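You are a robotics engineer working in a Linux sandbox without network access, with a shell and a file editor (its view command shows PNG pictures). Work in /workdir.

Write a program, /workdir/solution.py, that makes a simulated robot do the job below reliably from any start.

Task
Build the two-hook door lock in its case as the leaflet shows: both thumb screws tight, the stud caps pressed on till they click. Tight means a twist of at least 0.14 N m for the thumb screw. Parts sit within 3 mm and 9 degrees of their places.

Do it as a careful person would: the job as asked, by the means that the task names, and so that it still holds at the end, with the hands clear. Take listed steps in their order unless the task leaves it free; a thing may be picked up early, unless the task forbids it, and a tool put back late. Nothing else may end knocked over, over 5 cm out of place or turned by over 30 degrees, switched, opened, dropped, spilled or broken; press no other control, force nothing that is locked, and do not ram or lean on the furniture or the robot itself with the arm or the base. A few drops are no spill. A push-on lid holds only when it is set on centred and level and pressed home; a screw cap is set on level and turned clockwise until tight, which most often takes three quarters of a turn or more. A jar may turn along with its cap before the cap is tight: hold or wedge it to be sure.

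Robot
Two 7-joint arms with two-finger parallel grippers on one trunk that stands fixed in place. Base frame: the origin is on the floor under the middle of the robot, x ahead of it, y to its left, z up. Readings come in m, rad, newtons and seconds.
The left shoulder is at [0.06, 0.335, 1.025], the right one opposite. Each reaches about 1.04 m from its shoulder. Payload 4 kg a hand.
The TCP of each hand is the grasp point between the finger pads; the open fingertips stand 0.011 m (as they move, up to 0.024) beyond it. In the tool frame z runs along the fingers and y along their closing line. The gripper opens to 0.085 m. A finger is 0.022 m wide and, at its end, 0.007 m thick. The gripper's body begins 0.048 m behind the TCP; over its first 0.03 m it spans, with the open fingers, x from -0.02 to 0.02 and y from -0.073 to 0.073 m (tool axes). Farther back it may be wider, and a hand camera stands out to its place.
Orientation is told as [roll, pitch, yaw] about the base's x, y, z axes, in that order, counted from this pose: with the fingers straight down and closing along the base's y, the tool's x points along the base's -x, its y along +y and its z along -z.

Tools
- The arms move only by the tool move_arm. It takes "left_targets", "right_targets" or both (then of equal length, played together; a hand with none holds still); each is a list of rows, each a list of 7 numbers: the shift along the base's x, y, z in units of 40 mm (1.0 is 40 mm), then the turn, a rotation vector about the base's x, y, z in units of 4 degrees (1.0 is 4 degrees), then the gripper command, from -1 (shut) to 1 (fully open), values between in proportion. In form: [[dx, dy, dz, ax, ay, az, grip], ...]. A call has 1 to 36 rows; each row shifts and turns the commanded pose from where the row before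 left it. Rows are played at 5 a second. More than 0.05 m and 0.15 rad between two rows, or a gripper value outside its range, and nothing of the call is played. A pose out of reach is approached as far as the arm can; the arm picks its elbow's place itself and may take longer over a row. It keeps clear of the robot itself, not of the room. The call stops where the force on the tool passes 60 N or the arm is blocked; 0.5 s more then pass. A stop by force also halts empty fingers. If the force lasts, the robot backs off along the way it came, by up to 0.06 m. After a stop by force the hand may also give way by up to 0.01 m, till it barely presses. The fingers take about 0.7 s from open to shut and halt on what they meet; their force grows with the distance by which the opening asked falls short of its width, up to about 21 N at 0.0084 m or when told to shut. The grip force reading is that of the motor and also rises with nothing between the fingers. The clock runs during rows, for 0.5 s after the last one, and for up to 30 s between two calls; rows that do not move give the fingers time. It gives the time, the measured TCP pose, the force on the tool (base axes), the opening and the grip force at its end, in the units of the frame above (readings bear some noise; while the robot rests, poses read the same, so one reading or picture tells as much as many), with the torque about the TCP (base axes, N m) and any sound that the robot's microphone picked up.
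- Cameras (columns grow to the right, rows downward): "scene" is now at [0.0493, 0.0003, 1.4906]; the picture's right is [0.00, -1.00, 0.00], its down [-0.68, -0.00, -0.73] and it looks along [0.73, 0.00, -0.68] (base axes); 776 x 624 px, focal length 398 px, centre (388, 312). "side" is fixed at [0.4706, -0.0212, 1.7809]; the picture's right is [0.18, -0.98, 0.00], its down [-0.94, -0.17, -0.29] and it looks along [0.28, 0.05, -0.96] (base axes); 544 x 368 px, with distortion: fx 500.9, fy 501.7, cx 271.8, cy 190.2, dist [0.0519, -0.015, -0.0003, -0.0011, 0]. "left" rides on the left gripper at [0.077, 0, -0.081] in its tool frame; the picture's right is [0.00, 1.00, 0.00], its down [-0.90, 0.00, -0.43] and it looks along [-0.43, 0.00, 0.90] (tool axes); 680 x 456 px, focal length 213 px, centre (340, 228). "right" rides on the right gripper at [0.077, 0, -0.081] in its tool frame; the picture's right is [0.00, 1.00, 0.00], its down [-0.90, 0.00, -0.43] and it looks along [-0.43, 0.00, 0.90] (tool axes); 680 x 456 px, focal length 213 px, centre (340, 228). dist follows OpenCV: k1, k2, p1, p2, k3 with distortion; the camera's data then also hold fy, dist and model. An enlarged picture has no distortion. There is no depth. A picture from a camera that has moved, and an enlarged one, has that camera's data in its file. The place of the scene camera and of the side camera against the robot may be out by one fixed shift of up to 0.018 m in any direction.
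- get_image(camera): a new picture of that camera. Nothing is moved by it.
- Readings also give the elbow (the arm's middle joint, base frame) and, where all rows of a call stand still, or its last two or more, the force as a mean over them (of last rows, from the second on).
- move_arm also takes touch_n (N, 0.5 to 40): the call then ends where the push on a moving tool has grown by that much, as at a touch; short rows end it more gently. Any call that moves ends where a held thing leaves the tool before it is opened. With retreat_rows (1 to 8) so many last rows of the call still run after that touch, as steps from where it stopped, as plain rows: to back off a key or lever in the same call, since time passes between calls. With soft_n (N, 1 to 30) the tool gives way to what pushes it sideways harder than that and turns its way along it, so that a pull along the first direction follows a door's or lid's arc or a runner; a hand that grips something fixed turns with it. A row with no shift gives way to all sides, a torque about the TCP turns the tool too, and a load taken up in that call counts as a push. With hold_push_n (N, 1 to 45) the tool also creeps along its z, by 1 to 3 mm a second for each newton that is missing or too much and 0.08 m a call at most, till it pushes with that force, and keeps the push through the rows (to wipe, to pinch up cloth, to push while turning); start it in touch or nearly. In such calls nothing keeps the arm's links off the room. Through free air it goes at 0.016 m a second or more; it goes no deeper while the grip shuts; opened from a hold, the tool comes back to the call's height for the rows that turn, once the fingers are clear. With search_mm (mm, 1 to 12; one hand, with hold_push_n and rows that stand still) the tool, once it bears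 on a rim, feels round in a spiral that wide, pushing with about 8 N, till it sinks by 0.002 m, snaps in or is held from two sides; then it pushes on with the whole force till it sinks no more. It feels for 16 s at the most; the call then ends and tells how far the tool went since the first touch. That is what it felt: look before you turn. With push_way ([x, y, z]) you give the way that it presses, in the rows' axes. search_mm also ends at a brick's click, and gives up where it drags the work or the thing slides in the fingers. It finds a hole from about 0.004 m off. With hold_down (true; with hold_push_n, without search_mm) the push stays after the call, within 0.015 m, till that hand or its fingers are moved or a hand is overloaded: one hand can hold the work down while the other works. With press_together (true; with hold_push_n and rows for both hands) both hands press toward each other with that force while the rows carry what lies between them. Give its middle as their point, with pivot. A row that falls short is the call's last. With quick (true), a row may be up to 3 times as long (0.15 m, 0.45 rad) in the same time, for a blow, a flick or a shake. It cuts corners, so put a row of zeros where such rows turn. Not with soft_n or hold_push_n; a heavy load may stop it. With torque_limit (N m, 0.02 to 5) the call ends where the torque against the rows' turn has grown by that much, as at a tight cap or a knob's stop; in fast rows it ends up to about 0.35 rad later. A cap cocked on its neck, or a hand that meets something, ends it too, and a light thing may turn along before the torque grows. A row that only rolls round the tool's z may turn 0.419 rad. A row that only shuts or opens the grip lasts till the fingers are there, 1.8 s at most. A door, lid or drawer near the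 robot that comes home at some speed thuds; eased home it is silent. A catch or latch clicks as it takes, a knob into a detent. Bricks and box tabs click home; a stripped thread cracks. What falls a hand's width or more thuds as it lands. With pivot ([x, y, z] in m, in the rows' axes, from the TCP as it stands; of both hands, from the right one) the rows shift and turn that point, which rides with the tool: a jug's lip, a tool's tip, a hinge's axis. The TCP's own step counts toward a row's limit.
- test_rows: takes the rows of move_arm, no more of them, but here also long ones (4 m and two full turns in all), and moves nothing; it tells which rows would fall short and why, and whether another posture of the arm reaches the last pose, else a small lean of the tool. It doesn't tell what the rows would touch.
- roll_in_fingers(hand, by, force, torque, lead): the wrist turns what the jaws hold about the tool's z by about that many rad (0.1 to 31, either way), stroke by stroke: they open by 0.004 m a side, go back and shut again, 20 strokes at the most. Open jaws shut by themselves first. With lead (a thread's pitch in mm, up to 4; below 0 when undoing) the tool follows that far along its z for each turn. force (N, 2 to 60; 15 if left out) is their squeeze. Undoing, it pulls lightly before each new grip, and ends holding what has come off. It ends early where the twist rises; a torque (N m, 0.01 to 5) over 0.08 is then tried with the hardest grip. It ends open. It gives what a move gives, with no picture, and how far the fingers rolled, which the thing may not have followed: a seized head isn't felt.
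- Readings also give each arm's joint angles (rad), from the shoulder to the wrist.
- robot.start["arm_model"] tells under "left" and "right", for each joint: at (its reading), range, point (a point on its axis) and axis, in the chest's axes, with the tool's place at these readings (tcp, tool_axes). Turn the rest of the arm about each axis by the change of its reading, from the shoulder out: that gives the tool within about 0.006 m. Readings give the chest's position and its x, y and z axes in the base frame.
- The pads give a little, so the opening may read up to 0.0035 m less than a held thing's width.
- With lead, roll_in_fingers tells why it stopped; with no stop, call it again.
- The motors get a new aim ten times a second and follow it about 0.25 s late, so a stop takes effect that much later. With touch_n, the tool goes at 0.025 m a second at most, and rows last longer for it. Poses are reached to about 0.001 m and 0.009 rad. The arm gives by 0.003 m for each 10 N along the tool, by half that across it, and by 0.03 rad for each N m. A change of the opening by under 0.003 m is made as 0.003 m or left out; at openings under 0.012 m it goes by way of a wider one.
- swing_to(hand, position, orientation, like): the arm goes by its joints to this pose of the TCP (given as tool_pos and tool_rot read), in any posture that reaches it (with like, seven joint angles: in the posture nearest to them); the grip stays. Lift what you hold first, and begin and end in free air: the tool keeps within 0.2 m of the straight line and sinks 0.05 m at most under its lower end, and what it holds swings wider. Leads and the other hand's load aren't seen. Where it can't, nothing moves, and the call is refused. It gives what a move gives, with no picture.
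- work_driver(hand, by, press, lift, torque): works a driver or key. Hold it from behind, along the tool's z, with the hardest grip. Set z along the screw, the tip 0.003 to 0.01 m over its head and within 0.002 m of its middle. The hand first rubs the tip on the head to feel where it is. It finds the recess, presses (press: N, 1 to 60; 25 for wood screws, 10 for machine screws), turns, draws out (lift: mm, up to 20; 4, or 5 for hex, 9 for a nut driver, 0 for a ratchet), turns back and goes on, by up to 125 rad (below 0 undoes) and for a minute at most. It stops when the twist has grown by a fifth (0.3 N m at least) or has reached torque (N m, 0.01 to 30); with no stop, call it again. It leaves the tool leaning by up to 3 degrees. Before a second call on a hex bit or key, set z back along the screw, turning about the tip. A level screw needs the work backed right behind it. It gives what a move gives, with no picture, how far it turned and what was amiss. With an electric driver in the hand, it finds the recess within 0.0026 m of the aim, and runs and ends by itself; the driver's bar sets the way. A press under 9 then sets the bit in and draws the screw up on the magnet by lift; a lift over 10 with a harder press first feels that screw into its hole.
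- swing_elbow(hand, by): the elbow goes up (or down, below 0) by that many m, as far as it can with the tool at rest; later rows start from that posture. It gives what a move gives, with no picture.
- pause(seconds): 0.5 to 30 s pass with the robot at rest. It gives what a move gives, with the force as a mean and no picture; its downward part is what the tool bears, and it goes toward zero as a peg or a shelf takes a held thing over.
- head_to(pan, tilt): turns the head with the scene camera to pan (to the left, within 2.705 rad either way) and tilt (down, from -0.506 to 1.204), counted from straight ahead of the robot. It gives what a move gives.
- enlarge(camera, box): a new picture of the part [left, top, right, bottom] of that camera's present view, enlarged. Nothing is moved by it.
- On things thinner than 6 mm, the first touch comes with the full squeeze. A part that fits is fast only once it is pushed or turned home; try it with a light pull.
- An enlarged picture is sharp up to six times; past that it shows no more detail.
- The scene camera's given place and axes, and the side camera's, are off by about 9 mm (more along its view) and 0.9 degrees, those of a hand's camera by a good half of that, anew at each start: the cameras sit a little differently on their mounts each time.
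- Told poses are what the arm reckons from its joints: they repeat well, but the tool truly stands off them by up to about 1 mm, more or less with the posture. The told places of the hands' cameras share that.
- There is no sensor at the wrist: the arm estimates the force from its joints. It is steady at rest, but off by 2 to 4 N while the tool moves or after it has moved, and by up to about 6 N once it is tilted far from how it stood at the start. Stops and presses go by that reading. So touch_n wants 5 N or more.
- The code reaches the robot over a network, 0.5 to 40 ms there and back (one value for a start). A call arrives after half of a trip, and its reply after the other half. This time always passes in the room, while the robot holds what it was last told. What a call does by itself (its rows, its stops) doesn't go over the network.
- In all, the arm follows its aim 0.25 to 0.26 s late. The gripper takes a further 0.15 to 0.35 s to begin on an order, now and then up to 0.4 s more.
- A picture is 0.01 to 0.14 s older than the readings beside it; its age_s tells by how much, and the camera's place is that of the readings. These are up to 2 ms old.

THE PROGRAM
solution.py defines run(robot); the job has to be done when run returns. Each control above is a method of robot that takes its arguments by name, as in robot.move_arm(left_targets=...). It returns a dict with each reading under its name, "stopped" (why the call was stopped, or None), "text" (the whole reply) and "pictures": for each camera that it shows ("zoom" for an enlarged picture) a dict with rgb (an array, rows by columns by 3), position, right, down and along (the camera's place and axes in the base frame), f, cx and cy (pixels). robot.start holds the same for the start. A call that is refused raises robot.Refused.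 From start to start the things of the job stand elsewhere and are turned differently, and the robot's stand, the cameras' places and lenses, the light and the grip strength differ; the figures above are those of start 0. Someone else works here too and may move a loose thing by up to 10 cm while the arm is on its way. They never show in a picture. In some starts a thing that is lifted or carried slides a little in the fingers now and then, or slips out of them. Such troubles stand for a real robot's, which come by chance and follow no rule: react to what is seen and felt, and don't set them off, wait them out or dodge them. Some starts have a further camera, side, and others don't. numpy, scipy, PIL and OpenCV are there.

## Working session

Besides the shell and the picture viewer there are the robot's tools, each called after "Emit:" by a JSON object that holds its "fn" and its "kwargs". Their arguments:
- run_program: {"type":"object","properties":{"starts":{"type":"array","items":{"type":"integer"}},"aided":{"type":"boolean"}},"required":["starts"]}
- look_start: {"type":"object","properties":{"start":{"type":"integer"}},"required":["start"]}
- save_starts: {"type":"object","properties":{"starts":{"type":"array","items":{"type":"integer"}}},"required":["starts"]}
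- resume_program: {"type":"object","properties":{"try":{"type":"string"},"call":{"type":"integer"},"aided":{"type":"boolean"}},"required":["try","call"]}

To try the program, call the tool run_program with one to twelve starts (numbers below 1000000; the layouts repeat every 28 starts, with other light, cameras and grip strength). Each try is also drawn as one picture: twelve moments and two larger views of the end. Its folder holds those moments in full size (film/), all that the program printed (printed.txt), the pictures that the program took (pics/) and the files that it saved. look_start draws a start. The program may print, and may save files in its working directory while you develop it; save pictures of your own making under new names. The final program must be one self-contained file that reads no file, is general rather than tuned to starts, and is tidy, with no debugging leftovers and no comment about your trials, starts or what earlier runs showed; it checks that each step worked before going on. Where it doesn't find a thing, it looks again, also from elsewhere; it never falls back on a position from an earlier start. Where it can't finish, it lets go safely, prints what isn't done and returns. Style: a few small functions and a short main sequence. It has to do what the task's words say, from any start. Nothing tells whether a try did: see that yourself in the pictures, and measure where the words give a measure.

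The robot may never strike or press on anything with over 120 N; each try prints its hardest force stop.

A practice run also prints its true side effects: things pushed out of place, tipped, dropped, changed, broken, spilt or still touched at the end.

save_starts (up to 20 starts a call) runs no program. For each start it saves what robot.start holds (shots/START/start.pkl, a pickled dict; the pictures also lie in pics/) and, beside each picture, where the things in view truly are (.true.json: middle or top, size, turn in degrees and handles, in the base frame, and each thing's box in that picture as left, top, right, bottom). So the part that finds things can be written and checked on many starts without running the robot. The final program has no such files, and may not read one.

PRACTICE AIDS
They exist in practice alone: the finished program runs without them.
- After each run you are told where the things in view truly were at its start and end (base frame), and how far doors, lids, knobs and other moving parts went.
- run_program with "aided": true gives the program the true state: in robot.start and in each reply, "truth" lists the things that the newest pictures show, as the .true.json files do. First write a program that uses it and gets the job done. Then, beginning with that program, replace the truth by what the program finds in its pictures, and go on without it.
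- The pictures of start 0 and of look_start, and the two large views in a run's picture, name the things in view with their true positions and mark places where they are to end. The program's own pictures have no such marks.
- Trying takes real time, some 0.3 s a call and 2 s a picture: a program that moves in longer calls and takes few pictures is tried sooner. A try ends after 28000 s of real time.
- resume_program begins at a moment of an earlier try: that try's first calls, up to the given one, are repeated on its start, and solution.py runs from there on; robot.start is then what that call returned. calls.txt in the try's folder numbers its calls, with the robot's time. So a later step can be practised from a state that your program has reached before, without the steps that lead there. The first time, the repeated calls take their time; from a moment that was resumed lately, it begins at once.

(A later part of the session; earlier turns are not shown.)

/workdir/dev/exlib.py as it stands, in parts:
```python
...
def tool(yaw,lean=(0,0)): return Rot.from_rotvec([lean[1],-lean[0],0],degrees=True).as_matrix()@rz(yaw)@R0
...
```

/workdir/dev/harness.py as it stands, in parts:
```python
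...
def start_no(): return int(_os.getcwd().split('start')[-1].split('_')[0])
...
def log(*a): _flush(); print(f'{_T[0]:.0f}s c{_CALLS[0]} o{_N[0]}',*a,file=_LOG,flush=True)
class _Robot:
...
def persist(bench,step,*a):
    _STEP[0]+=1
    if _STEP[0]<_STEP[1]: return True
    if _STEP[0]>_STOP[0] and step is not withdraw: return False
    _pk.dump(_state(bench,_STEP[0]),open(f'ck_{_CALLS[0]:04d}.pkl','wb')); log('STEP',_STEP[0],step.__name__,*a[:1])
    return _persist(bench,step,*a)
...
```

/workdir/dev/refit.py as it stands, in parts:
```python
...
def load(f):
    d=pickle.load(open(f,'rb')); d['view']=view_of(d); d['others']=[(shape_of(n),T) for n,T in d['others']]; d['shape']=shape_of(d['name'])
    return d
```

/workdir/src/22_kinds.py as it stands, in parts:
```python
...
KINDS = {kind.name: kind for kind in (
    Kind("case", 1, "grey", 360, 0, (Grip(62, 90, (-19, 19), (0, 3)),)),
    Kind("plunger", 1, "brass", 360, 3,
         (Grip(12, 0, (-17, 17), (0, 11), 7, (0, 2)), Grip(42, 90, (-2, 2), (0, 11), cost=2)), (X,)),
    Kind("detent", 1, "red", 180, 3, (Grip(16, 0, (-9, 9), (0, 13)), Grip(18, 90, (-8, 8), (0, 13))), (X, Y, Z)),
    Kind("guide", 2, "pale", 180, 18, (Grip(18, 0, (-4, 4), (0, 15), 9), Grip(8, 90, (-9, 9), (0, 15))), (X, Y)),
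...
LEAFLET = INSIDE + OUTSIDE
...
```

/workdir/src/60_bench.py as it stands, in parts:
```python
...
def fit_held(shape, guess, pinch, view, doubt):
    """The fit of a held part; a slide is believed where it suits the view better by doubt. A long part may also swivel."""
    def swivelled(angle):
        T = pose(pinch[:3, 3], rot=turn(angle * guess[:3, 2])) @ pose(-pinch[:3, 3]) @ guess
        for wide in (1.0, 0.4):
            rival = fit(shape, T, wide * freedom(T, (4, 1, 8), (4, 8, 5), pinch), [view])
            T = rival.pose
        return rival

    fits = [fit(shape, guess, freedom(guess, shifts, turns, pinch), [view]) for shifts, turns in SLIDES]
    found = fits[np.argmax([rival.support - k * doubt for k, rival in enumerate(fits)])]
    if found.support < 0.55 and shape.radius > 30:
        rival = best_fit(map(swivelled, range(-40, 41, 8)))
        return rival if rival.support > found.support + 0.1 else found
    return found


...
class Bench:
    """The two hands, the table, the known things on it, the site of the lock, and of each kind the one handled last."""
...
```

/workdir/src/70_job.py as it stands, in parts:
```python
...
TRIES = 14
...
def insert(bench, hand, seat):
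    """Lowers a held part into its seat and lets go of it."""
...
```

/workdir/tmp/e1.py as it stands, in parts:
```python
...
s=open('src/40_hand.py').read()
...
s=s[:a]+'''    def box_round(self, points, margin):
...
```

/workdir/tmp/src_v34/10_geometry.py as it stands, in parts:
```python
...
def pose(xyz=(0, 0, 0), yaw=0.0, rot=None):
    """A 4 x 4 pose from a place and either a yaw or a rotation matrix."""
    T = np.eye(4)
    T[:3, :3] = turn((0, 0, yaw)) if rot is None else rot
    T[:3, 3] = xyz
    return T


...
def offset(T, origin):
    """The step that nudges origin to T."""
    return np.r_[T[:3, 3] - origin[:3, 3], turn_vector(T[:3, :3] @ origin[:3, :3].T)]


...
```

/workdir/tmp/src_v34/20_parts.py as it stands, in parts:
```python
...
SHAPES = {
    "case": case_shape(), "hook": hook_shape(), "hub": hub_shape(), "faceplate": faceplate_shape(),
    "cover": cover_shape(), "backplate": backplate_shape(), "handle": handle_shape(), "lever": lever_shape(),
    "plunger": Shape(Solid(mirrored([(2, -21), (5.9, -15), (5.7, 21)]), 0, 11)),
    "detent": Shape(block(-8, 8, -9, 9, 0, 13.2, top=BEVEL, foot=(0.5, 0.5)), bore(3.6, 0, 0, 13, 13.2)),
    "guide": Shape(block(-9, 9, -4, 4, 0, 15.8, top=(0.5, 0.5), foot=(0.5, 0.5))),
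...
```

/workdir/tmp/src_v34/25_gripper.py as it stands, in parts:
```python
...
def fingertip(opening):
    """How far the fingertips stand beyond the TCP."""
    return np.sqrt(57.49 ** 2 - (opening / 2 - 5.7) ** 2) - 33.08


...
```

```bash
cd /workdir && export OMP_NUM_THREADS=1; (timeout 560 python dev/mock.py 27 26 17 0 1 2 4 5 6 7 8 9 > tmp/mockA.txt 2>&1 &); timeout 560 python dev/mock.py 10 13 14 15 16 19 20 21 22 23 24 3 > tmp/mockB.txt 2>&1; sleep 20; cat tmp/mockA.txt tmp/mockB.txt | grep -v "^The lock is built" | cut -c1-600
```

```text
27 site [610. -60.] 80 hook:r22/0/5>TABLE cap:r14/0/4>TABLE case:r62/0/5>TABLE plun:l12/0/3 dete:l18/0/1 guid:l18/0/2 guid:l18/0/2 hub:l34.8/0/3 hook:r22/0/2 hook:l22/0/3 bar:l13/1/2 face:r4/0/1 cove:l58/-0/3 scre:r19.8/0/1 scre:r19.8/0/1 back:r48/0/1 spin:r8/10/3 leve:r40.5/20/6 cyli:r17/20/4 hand:r14/0/2 cap:r14/0/1 cap:r14/40/13 robot 830s cpu 35s {('plunger', 1), ('faceplate', 3), ('case', 'screw'), ('detent', 1), ('stand', 'spindle'), ('case', 3)}
26 site [600. 100.] 80 case:l62/0/4>TABLE plun:l12/0/2 dete:l16/0/1 guid:l18/0/2 guid:l18/0/2 hub:l34.8/0/3 hook:l22/0/5 hook:l5/10/11 bar:l13/-1/2 face:l4/0/1 cove:l58/17/6 scre:r19.8/0/1 scre:r19.8/30/7 back:r48/0/1 spin:r8/10/3 leve:r19/0/2 cyli:r17/0/1 hand:r14/0/1 cap:r14/0/1 cap:l14/0/1 robot 750s cpu 21s {('faceplate', 3), ('plunger', 4), ('stand', 'spindle'), ('case', 3)}
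17 site [640.  10.] 60 case:l62/0/6>TABLE plun:l12/0/2 dete:l18/0/1 guid:l18/0/2 guid:l18/-10/4 hub:l34.8/0/3 hook:l22/0/2 hook:l22/0/3 bar:l13/0/2 face:l4/0/1 cove:l6/-10/13 scre:r19.8/0/1 scre:r19.8/10/3 back:r48/0/1 spin:r8/10/3 leve:r19/0/2 cyli:r17/20/4 hand:r14/0/2 cap:r14/0/1 cap:r14/10/3 robot 682s cpu 23s {('plunger', 4), ('case', 0), ('detent', 1), ('stand', 'spindle')}
0 site [610.  40.] -90 guid:l18/0/4>TABLE face:r4/0/6>TABLE case:r62/-30/11>TABLE plun:l12/0/2 dete:l18/0/3 guid:l18/0/2 guid:l18/0/2 hub:l34.8/0/3 hook:l22/0/2 hook:l22/0/4 bar:l13/1/2 face:r4/0/1 cove:l6/10/12 scre:l19.8/0/1 scre:r19.8/0/1 back:r48/10/3 spin:r8/20/4 leve:r19/0/1 cyli:r17/0/1 hand:r14/0/1 cap:l14/0/1 cap:r14/10/3 robot 824s cpu 25s {('detent', 4), ('plunger', 1), ('case', 'screw'), ('case', 3), ('stand', 'spindle')}
1 site [550.  50.] 90 guid:r8/0/4>TABLE face:r4/0/8>TABLE case:r62/0/4>TABLE plun:l12/0/2 dete:l16/0/1 guid:r18/0/2 guid:l18/-30/7 hub:l34.8/0/3 hook:l22/0/2 hook:l22/0/3 bar:l13/0/2 face:r4/0/1 cove:l58/-30/9 scre:r19.8/0/1 scre:l19.8/0/1 back:r48/0/2 spin:r8/10/3 leve:r19/0/1 cyli:r17/20/4 hand:r14/0/1 cap:r14/0/1 cap:r14/10/3 robot 790s cpu 26s {('plunger', 4), ('faceplate', 3), ('case', 'screw'), ('detent', 1), ('stand', 'spindle'), ('case', 3)}
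2 site [ 700. -150.] 90 case:r62/0/4>TABLE plun:r12/0/2 dete:r16/0/1 guid:r18/0/2 guid:r18/0/2 hub:r34.8/0/3 hook:r22/0/2 hook:l22/20/6 bar:r13/-20/5 face:r4/0/1 cove:l58/3/10>TABLE cove:r58/0/4 scre:r19.8/0/1 scre:r19.8/-10/4 back:r48/0/1 spin:r8/10/3 leve:r19/0/1 cyli:r17/20/4 hand:r14/0/1 cap:r14/0/1 cap:r14/-10/4 robot 753s cpu 27s {('plunger', 4), ('case', 'screw'), ('case', 0), ('detent', 1), ('stand', 'spindle')}
4 site [640. -20.] 120 hook:l22/0/6>TABLE case:r62/0/4>TABLE plun:l12/0/3 dete:r16/10/3 guid:r18/0/2 guid:l18/0/2 hub:l34.8/0/3 hook:l22/-10/4 hook:l22/0/3 bar:l13/0/2 face:r4/0/1 cove:l6/20/12 scre:r19.8/0/1 scre:r19.8/0/1 back:r48/0/1 spin:r8/10/3 leve:r19/0/1 cyli:r17/20/4 hand:r14/0/1 cap:r14/0/1 cap:r14/-10/4 robot 835s cpu 24s {('detent', 4), ('plunger', 1), ('stand', 'spindle'), ('case', 3)}
5 site [580.  60.] 110 face:l4/0/7>TABLE case:l62/0/7>TABLE plun:l12/0/3 dete:l16/0/1 guid:l18/0/2 guid:l18/-20/8 hub:l34.8/0/3 hook:l22/0/2 hook:l22/0/3 bar:l13/-0/2 face:l4/0/1 cove:l58/3/3 scre:r19.8/0/1 scre:r19.8/0/2 back:r48/0/2 spin:r8/10/3 leve:r19/0/1 cyli:r17/0/2 hand:r14/0/1 cap:r14/0/1 cap:r14/0/2 robot 770s cpu 25s {('plunger', 1), ('faceplate', 0), ('case', 'screw'), ('detent', 1), ('stand', 'spindle'), ('case', 3)}
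6 site [ 693.8 -199.9] -88 plun:r12/0/2 dete:l16/40/11 guid:r18/0/2 guid:r18/20/7 hub:r34.8/0/6 hook:r22/0/2 hook:r5/-20/12 bar:r13/-9/5 face:r4/0/1 cove:r58/40/10 scre:r19.8/0/1 scre:r19.8/0/2 back:r48/0/1 spin:r8/10/3 leve:r40.5/20/9>TABLE leve:r19/0/1 cyli:r17/0/1 hand:r14/0/1 cap:r14/0/1 cap:r14/10/3 robot 702s cpu 29s {('plunger', 1), ('faceplate', 3), ('case', 'screw'), ('case', 0), ('stand', 'spindle')}
7 site [550. -70.] -80 face:l4/0/7>TABLE case:r62/0/4>TABLE plun:l12/0/2 dete:r16/0/1 guid:l18/0/2 guid:l18/0/2 hub:l34.8/0/3 hook:l22/0/2 hook:r22/10/6 bar:l13/0/2 face:l4/-0/1 cove:l58/20/13>TABLE cove:l58/0/4 scre:r19.8/0/1 scre:r19.8/0/1 back:r48/0/1 spin:r8/10/3 leve:r19/-30/7 cyli:r17/0/2 hand:r14/0/1 cap:r14/0/1 cap:r14/30/6 robot 826s cpu 24s {('detent', 4), ('case', 0), ('plunger', 1), ('stand', 'spindle')}
8 site [ 660. -130.] 70 case:r62/0/4>TABLE plun:r42/10/8 dete:r18/0/1 guid:r18/0/2 guid:l18/0/5>TABLE guid:r18/0/3 hub:r34.8/0/3 hook:r22/0/2 hook:l22/10/4 bar:r13/20/7 face:r4/0/1 cove:l6/-9/18>TABLE cove:r58/0/4 scre:r19.8/0/1 scre:r19.8/-10/3 back:r48/0/1 spin:r8/10/3 leve:r37.4982/40/23>TABLE leve:r19/0/1 cyli:r17/0/1 hand:r14/0/1 cap:r14/20/4 cap:r14/20/4 robot 831s cpu 33s {('plunger', 4), ('case', 'screw'), ('case', 0), ('detent', 1), ('stand', 'spindle')}
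9 site [590. -20.] 90 face:r4/0/7>TABLE case:r62/0/4>TABLE plun:l12/0/2 dete:l18/30/6 guid:l18/0/2 guid:l18/0/3 hub:l34.8/0/3 hook:l22/0/2 hook:l22/0/3 bar:l13/0/2 face:r4/0/1 cove:l6/10/12 scre:r19.8/0/1 scre:r19.8/-20/4 back:r48/0/3 spin:r8/10/3 leve:r19/0/1 cyli:r17/0/1 hand:r14/0/1 cap:r14/10/3 cap:r14/20/4 robot 802s cpu 24s {('plunger', 1), ('detent', 1), ('stand', 'spindle'), ('case', 3)}
10 site [550. -70.] -90 face:r4/0/7>TABLE case:r62/0/4>TABLE plun:l12/-10/4 dete:l16/0/1 guid:l18/0/2 guid:l18/0/2 hub:l34.8/0/3 hook:l22/0/2 hook:l22/0/3 bar:l13/0/2 face:r4/0/1 cove:l58/20/7 scre:r19.8/0/1 scre:r19.8/-10/3 back:r48/0/1 spin:r8/10/3 leve:r19/0/1 cyli:r17/0/1 hand:r14/0/1 cap:r14/0/1 cap:r14/20/4 robot 814s cpu 29s {('stand', 'spindle'), ('faceplate', 0), ('plunger', 1), ('detent', 1), ('case', 'screw'), ('case', 3)}
13 site [640. -10.] 90 case:r62/0/4>TABLE plun:l12/0/3 dete:l16/0/1 guid:l18/0/2 guid:l18/0/2 hub:l34.8/0/3 hook:l22/0/3 hook:l5/30/26>TABLE hook:l22/0/3 bar:l13/0/2 face:r4/0/1 cove:l6/-10/12 scre:r19.8/0/1 scre:r19.8/10/3 back:r48/0/1 spin:r8/10/3 leve:r19/0/1 cyli:r17/0/1 hand:r14/0/2 cap:r14/0/1 cap:r14/-10/3 robot 785s cpu 25s {('stand', 'spindle'), ('detent', 1), ('plunger', 4), ('case', 3)}
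14 site [630.  10.] 100 case:r62/0/4>TABLE plun:l12/0/2 dete:l16/0/1 guid:l18/0/2 guid:l18/0/2 hub:l34.8/0/3 hook:r22/0/2 hook:l22/0/3 bar:l13/0/2 face:r4/0/1 cove:l58/-10/7 scre:r19.8/20/4 scre:r19.8/20/4 back:r48/0/1 spin:r8/10/3 leve:r19/10/4 cyli:r17/0/1 hand:r14/0/1 cap:r14/0/1 cap:r14/-10/3 robot 830s cpu 23s {('stand', 'spindle'), ('plunger', 4), ('faceplate', 3), ('case', 3), ('detent', 4)}
15 site [610. -10.] -70 case:r62/0/4>TABLE plun:l42/20/8 dete:l16/0/1 guid:l18/0/2 guid:l8/10/6>TABLE guid:l18/0/2 hub:l34.8/0/3 hook:l22/0/2 hook:l22/0/5 bar:l13/-0/2 face:l4/0/1 cove:l58/0/2 scre:r19.8/0/1 scre:r19.8/0/1 back:r48/0/1 spin:r8/10/3 leve:r40.5/20/8>TABLE leve:l19/0/1 cyli:r17/0/2 hand:r12.3/30/18>TABLE hand:l14/0/1 cap:r14/0/1 cap:r14/0/1 robot 824s cpu 32s {('handle', 4), ('stand', 'spindle'), ('handle', 3), ('plunger', 4), ('faceplate', 3), ('case', 3), ('case', 'screw'), ('detent', 4)}
16 site [650. -10.] 100 case:l62/0/4>TABLE plun:r12/0/3 dete:l18/0/1 guid:l18/0/3 guid:l8/-20/8>TABLE guid:l18/0/2 hub:l34.8/0/3 hook:l22/-10/3 hook:r22/30/8 bar:l13/0/2 face:r4/0/2 cove:l58/-4/4 scre:r19.8/0/1 scre:r19.8/20/4 back:r48/0/1 spin:r8/10/3 leve:r19/0/2 cyli:r17/0/1 hand:r14/0/1 cap:r14/0/1 cap:r14/0/1 robot 800s cpu 28s {('case', 0), ('stand', 'spindle'), ('plunger', 1), ('faceplate', 3), ('detent', 1), ('case', 3)}
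19 site [590.  20.] 90 hook:l22/0/4>TABLE dete:r16/0/5>TABLE case:r62/0/6>TABLE plun:l12/0/2 dete:r18/0/1 guid:l18/0/2 guid:l19.5885/30/23>TABLE guid:r18/0/3 hub:l34.8/0/3 hook:l22/0/2 hook:l22/-0/4 bar:l13/0/2 face:l4/0/1 cove:l58/0/4 scre:r19.8/0/1 scre:r19.8/0/2 back:r48/0/1 spin:r8/10/3 leve:r19/0/3 cyli:r17/0/1 hand:r14/0/1 cap:r14/0/1 cap:r14/10/3 robot 865s cpu 30s {('leaflet', 8), ('stand', 'spindle'), ('plunger', 1), ('case', 3), ('case', 'screw'), ('detent', 4)}
20 site [550.  40.] 90 face:r4/0/5>TABLE case:r62/-10/6>TABLE plun:l12/0/3 dete:l16/0/1 guid:l18/0/2 guid:l18/0/2 hub:l34.8/0/3 hook:l22/0/2 hook:l22/0/3 bar:l13/1/2 face:r4/0/1 cove:l58/-1/4 scre:r19.8/0/1 scre:r19.8/30/7 back:r48/0/1 spin:r8/10/3 leve:r19/0/1 cyli:r17/10/3 hand:r14/0/1 cap:r14/0/1 cap:r14/0/1 robot 817s cpu 23s {('stand', 'spindle'), ('plunger', 4), ('faceplate', 3), ('leaflet', 6), ('detent', 1), ('case', 'screw'), ('case', 3)}
21 site [640.  30.] 110 case:l62/0/4>TABLE plun:l12/0/2 dete:l16/0/2 guid:l18/0/2 guid:l18/-10/5 hub:l34.8/20/7 hook:l22/0/2 hook:r22/10/4 bar:l13/0/2 face:l4/0/1 cove:l58/-0/3 scre:r19.8/0/1 scre:r19.8/20/4 back:r48/0/1 spin:r8/10/3 leve:r19/0/2 cyli:r17/0/1 hand:r14/0/1 cap:r14/0/1 cap:r14/20/4 robot 748s cpu 25s {('stand', 'spindle'), ('plunger', 4), ('faceplate', 3), ('detent', 1), ('case', 3)}
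22 site [630. -60.] 70 case:r62/10/8>TABLE plun:r12/0/4 dete:l16/0/1 guid:l18/0/2 guid:l18/0/2 hub:l34.8/0/3 hook:r22/0/2 hook:l22/0/3 bar:l13/0/2 face:r4/0/1 cove:l58/0/2 scre:r19.8/0/1 scre:r19.8/0/2 back:r48/0/1 spin:r8/10/3 leve:r19/20/5 cyli:r17/0/1 hand:r14/0/1 cap:r14/10/3 cap:r14/10/3 robot 808s cpu 24s {('case', 0), ('stand', 'spindle'), ('plunger', 4), ('faceplate', 3), ('detent', 1)}
23 site [550.  20.] -80 face:r4/0/6>TABLE case:l62/-20/10>TABLE plun:l12/0/2 dete:l16/0/1 guid:l18/0/2 guid:l18/0/2 hub:l34.8/0/3 hook:l22/0/2 hook:l22/0/3 bar:l13/-0/2 face:r4/0/1 cove:l58/0/2 scre:r19.8/0/2 scre:r19.8/30/7 back:r48/0/1 spin:r8/10/3 leve:r19/0/1 cyli:r17/0/1 hand:r14/0/1 cap:r14/0/1 cap:l14/0/1 robot 821s cpu 25s {('stand', 'spindle'), ('plunger', 1), ('faceplate', 3), ('case', 3), ('case', 'screw'), ('detent', 4)}
24 site [630.  20.] 90 hook:l22/0/4>TABLE case:l62/0/4>TABLE plun:l12/0/3 dete:r16/0/1 guid:l18/0/2 guid:l18/0/3 hub:l34.8/0/4 hook:l22/0/2 hook:l22/0/3 bar:l13/0/2 face:l4/0/1 cove:l58/0/3 scre:r19.8/0/1 scre:l19.8/20/4 back:r48/0/1 spin:r8/20/4 leve:r19/0/1 cyli:r17/0/2 hand:r14/0/1 cap:r14/0/1 cap:r14/-20/4 robot 764s cpu 27s {('case', 0), ('stand', 'spindle'), ('plunger', 4), ('faceplate', 3), ('detent', 1), ('case', 'screw')}
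3 site [600.   0.] 100 hook:l22/0/4>TABLE case:l62/0/4>TABLE plun:l12/0/2 dete:l16/0/1 guid:l18/0/2 guid:l18/0/3 hub:l34.8/-10/6 hook:l22/0/2 hook:l22/0/3 bar:l13/-0/2 face:l4/0/1 cove:l58/-17/7 scre:r19.8/0/1 scre:r19.8/0/2 back:r48/0/1 spin:r8/10/3 leve:r19/0/1 cyli:r17/0/1 hand:r14/0/2 cap:r14/0/1 cap:r14/-20/6 robot 752s cpu 25s {('stand', 'spindle'), ('plunger', 1), ('faceplate', 3), ('detent', 1), ('case', 'screw')}
```

```bash
cd /workdir && for d in runs/015_* runs/02[2356]_*; do echo "$d: picks $(grep -a -c ' picked ' $d/log.txt) slips: $(grep -a -B3 -E 'slipped' $d/log.txt | grep -a -E 'TROUBLE.*slipped|left the tool' | sed -E 's/.*stopped in (row [0-9]+).*/(\1)/; s/^([0-9]+)s.*TROUBLE the (\w+) slipped (\w+).*/\2@\1 \3;/' | tr '\n' ' ')"; done; sed -n '/STEP 13/,/STEP 14/p' runs/022_start17/log.txt | cut -c1-200;  sed -n '/STEP 13/,/STEP 14/p' runs/023_start21/log.txt | grep -a -v "fit loc" | cut -c1-200
```

```text
runs/015_start1: picks 39 slips: (row 5) lever@1748 out; (row 15) lever@1839 out; (row 4) lever@2252 out; (row 8) cap@2657 out; 
runs/015_start2: picks 11 slips: 
runs/015_start6: picks 22 slips: (row 5) bar@450 out; 
runs/015_start8: picks 26 slips: 
runs/022_start14: picks 20 slips: 
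runs/022_start15: picks 1 slips: 
runs/022_start16: picks 24 slips: (row 4) case@115 out; (row 5) case@188 out; (row 4) detent@350 out; (row 6) spindle@1503 out; 
runs/022_start17: picks 24 slips: 1491s c648 o94   text: swing_to stopped (right hand): the held thing left the tool; the commanded pose is now the measured one cylinder@1491 out; (row 4) handle@1625 out; 
runs/023_start18: picks 0 slips: 
runs/023_start19: picks 25 slips: 364s c214 o22   text: swing_to stopped (left hand): the held thing left the tool; the commanded pose is now the measured one guide@364 out; 524s c307 o31   text: swing_to stopped (left hand): the held thing left the tool; the commanded pose is now the measured one hub@524 out; (row 5) bar@740 out; 
runs/023_start20: picks 7 slips: (row 5) faceplate@151 out; (row 8) faceplate@286 out; (row 1) guide@539 out; 
runs/023_start21: picks 24 slips: (row 6) cover@556 out; (row 2) cover@718 out; 1660s c781 o115   text: swing_to stopped (right hand): the held thing left the tool; the commanded pose is now the measured one cap@1660 out; 
runs/025_start22: picks 20 slips: 
runs/025_start23: picks 14 slips: 
runs/025_start24: picks 21 slips: (row 4) hook@400 out; 
runs/025_start25: picks 16 slips: 
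runs/026_start26: picks 14 slips: (row 4) case@106 out; (row 6) cover@597 out; (row 5) cover@684 out; 
runs/026_start27: picks 21 slips: 
runs/026_start51: picks 21 slips: 
runs/026_start53: picks 23 slips: (row 4) plunger@175 out; (row 5) handle@1927 out; 
491s c291 o47 STEP 13 fit_part cover
491s c291 o47 PICK cover [782.8 324.  748.9] [  0.4   0.2 -90.5]
503s c297 o48    fit locate cover 0.70 [-0.7 -0.8  0.9 -0.5  0.3 -0.3]
514s c301 o48    reach True level -0.7->-0.7 gap 13.6 off [-0.1 -0.3 -1.1  0.  -0.1 -0.1]
517s c303 o48   picked left 6 open 5.9 cost 11.3 stance [796. 383. 815. 209.  10.   0.] goal [639.4  10.4 761. ] [ 0.   0.  60.1]
534s c309 o49    fit locate_in_hand cover 0.08 [-0.6 -0.2  0.   0.1  0.   0.3] | 0.11 [ 9.   2.1  4.3 -0.1 -0.  -2.3] | 0.73 [ 7.4  4.  15.7 -0.  22.  -5.1]
534s c310 o50    fit locate_lock lock 0.55 [-0.3  0.1 -0.4 -0.  -0.  -0.1]
544s c318 o50    touch cover [-0.1 -0.   9.9 -0.3 -0.1 -0.1] level -0.2
546s c319 o50    pressed False [-0.3 -1.2  8.9 -1.1  0.1 -0. ] [-1.4, 2.9, 10.7]
549s c323 o51    fit locate_in_hand cover 0.12 [ 0.1  0.3 -0.2 -0.1 -0.1 -0.5] | 0.60 [ 8.1  4.8  2.1  0.   2.7 -7.7] | 0.72 [ 8.9  5.3  0.9 -0.9  3.2 -8. ]
549s c324 o52    fit locate_lock lock 0.60 [ 3.4  3.4  0.5  0.  -0.1 -0.4]
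552s c326 o52    touch cover [-0.  -0.8  9.2 -0.  -0.1  0.2] level -0.8
554s c327 o52    pressed False [-0.1 -1.2  7.8 -0.9  0.1  0.2] [-1.8, 4.5, 9.6]
557s c331 o53    fit locate_in_hand cover 0.75 [ 0.6  0.3 -0.3 -0.3 -0.1 -0.6] | 0.75 [ 0.5  0.2 -0.1 -0.4 -0.2 -0.7] | 0.74 [ 0.5  0.3 -0.1 -0.3 -0.2 -0.7]
557s c332 o54    fit locate_lock lock 0.62 [-0.   0.4 -0.1  0.  -0.1  0.2]
567s c338 o54    touch cover [ 0.1  0.1  1.2  0.   0.3 -0.1] level -0.6
568s c339 o54    pressed True [ 0.2  0.   1.  -0.3  0.2  0. ] [-2.2, 3.6, 9.5]
573s c343 o55    fit locate_lock lock 0.53 [ 0.3 -0.1 -0.6  0.1  0.2  0. ]
573s c344 o56    fit inspect cover 0.76 [-0.7 -0.4  0.7 -0.2 -0.3  0.2] | 0.64 [-0.2 -0.4  0.   0.   0.   0.2]
573s c344 o56   VERIFY cover 0.76 [-0.7  0.5  0.7 -0.4  0.   0.2] level [-0.5 -0.   0.2]
573s c344 o56 STEP 14 fit_part screw
529s c311 o47 STEP 13 fit_part cover
529s c311 o47 PICK cover [770.  307.5 750.8] [ -0.4  -0.1 -91.1]
550s c318 o48    reach True level -0.2->-0.2 gap 10.7 off [ 0.3 -0.7 -1.1  0.2  0.1  0.1]
554s c320 o48   picked left 58 open 57.9 cost 3.1 stance [769. 307. 804.  89.  -0.   0.] goal [638.   29.7 761. ] [  0.   0. 110.]
556s c321 o48   text: move_arm stopped in row 6 (left hand): the held thing left the tool; the commanded pose is now the measured one
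556s c321 o48 TROUBLE the cover slipped out of the fingers
589s c351 o48 SURVEY wanted ['cover'] found [('cover', '[654.7 307.  746.9] [  2.3  -2.  -87.1]')]
601s c356 o49 PICK cover [654.9 306.3 744.4] [  3.6  -3.6 -87. ]
610s c361 o50    reach True level 0.0->0.3 gap 2.3 off [ 0.2  0.  -0.5  0.   0.3 -0.2]
612s c362 o50   text: move_arm stopped in row 2 (left hand): the held thing left the tool; the commanded pose is now the measured one
612s c362 o50 TROUBLE the fingers did not close on the cover
634s c388 o50 SURVEY wanted ['cover'] found [('cover', '[639.  305.4 745.4] [  8.5  -8.4 -86.5]')]
640s c391 o51 PICK cover [637.8 304.7 746.3] [ 10.3  -9.3 -86.8]
647s c395 o52    reach True level 0.0->0.0 gap 14.6 off [ 0.1  0.3  0.4  0.3 -0.1 -0.2]
650s c397 o52   picked left 6 open 6.1 cost 14.3 stance [655. 245. 816. 183.   2.  -0.] goal [580. 320. 740.] [ -0.  -0. -90.]
650s c397 o52   SETDOWN cover [580. 320. 740.] [ -0.  -0. -90.]
659s c403 o53 PICK cover [579.9 319.8 740. ] [ -0.  -0. -90.]
667s c407 o54 TROUBLE the cover is not where it was
675s c410 o54    tuck left [ 328.  380. 1345.]
689s c433 o54 SURVEY wanted ['cover'] found [('cover', '[550.9 303.  741.2] [  1.6  -0.6 -59.1]')]
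702s c436 o54    tuck left [ 275.  398. 1380.]
705s c439 o55 PICK cover [549.9 303.4 740. ] [  0.   0. -59.]
713s c444 o56    reach True level 0.0->-0.1 gap 2.4 off [ 0.   0.2  0.1 -0.1 -0.1 -0.1]
717s c446 o56   picked left 58 open 57.9 cost 4.2 stance [549. 304. 796. 301.  -0.  -0.] goal [638.   29.7 761. ] [  0.   0. 110.]
718s c447 o56   text: move_arm stopped in row 2 (left hand): the held thing left the tool; the commanded pose is now the measured one
718s c447 o56 TROUBLE the cover slipped out of the fingers
748s c477 o56 SURVEY wanted 12 found 12
779s c485 o57    tuck left [ 204.  395. 1415.]
859s c522 o66 PICK cover [539.9 298.7 740. ] [  0.    0.  -58.6]
882s c531 o67    reach True level 0.0->0.3 gap 2.2 off [-0.3 -0.1  0.3  0.   0.  -0.1]
885s c533 o67   picked left 58 open 57.9 cost 4.2 stance [540. 299. 796. 301.   0.  -0.] goal [638.   29.7 761. ] [  0.   0. 110.]
910s c546 o69    touch cover [-0.2  0.  -0.   0.1  0.2 -0.1] level -0.2
910s c546 o69    pressed True [-0.2  0.  -0.   0.1  0.2 -0.1] [-0.4, 0.6, -2.7]
913s c550 o71    fit inspect cover 0.91 [ 0.3  0.4 -0.5 -0.2 -0.   0.1] | 0.87 [0.4 0.4 0.  0.  0.  0.1]
913s c550 o71   VERIFY cover 0.91 [ 0.2 -0.4 -0.5  0.1  0.2  0.1] level [ 0.2 -0.5  0.1]
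913s c550 o71 STEP 14 fit_part screw
```

```bash
cd /workdir && sed -i 's/if found.support < 0.55 and shape.radius > 30:/if found.support < 0.7 and shape.radius > 30:/' src/60_bench.py && cat > dev/t_sw2.py <<'E'
import sys; sys.path.insert(0,'/workdir/dev')
from refit import *
fs=[]
for f in sorted(glob.glob('runs/02[2-6]*/f*.pkl'))[int(sys.argv[1])::2]:
    d=pickle.load(open(f,'rb'))
    if d['who']=='locate_in_hand' and SHAPES[d['name']].radius>30 and d['name'] in('hook','handle','case','cover','bar'):
        d=load(f); v=d['view']; w=v.boxes[0][0][1]*2; pinch=v.tool@pose((0,0,fingertip(w)-5))
        r=fit_held(d['shape'],d['guess'],pinch,v,.08); o=offset(r.pose,d['found'])
        if norm(o[:3])>1.5 or norm(o[3:])>1.5: print(f,d['name'],round(r.support,2),o.round(1),(offset(r.pose,d['guess']).reshape(2,3)@v.tool[:3,:3]).round(1).ravel(),flush=True)
E
export OMP_NUM_THREADS=1; (python dev/t_sw2.py 0 > tmp/a.txt 2>&1 &); python dev/t_sw2.py 1 > tmp/b.txt 2>&1; sleep 5; cat tmp/a.txt tmp/b.txt
cat > dev/exp6.py <<'E'
_L={n:[p for p in LEAFLET if p[0]==n] for n in KINDS}
def _p(s): return [_L[w.strip('2')][int('2' in w)] for w in s.split()]
_PLANS={0:'cover',4:'cover',9:'detent cover',13:'hook hook2 cover',2:'cover',7:'cover cap cap2',15:'plunger cover backplate handle',
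        20:'bar cover screw screw2',27:'cover cap cap2',11:'cover',12:'cover',18:'cover'}
def run(robot):
    global TRIES; TRIES=3; t=_tm.time()
    r=_Robot(robot); b=Bench(r)
    try:
        persist(b,get_ready); persist(b,Bench.survey); persist(b,set_up_case)
        for part in _p(_PLANS[start_no()%28]):
            if _T[0]>600: break
            ok=persist(b,fit_part,*part); log('RESULT',part[0],ok)
            if not ok: break
    except Exception: log(traceback.format_exc())
    log('END real',round(_tm.time()-t),'cpu',round(_tm.process_time()))
E
./build.sh dev/harness.py dev/exp6.py
```

```text
runs/023_start21/f053.pkl cover 0.78 [-20.  -18.6 -29.2  -5.3 -16.7  32.5] [-22.2  17.9  18.5 -10.7  16.4 -30.3]
runs/026_start26/f056.pkl cover 0.61 [ 2.8 -1.2 -3.9 -0.2 -3.7  0.2] [-3.3 -2.3  5.5  2.   0.1  1.7]
runs/024_start6/f052.pkl cover 0.54 [ 1.1 -0.8 -1.  -3.7 -9.1  0. ] [15.5 -3.7  5.6 -2.7  4.6 14.5]
runs/026_start26/f055.pkl cover 0.7 [ 1.6 -3.5 -5.1 -3.9 -3.  -0.5] [-17.2   1.6   3.4   2.2  -4.8  13.9]
```

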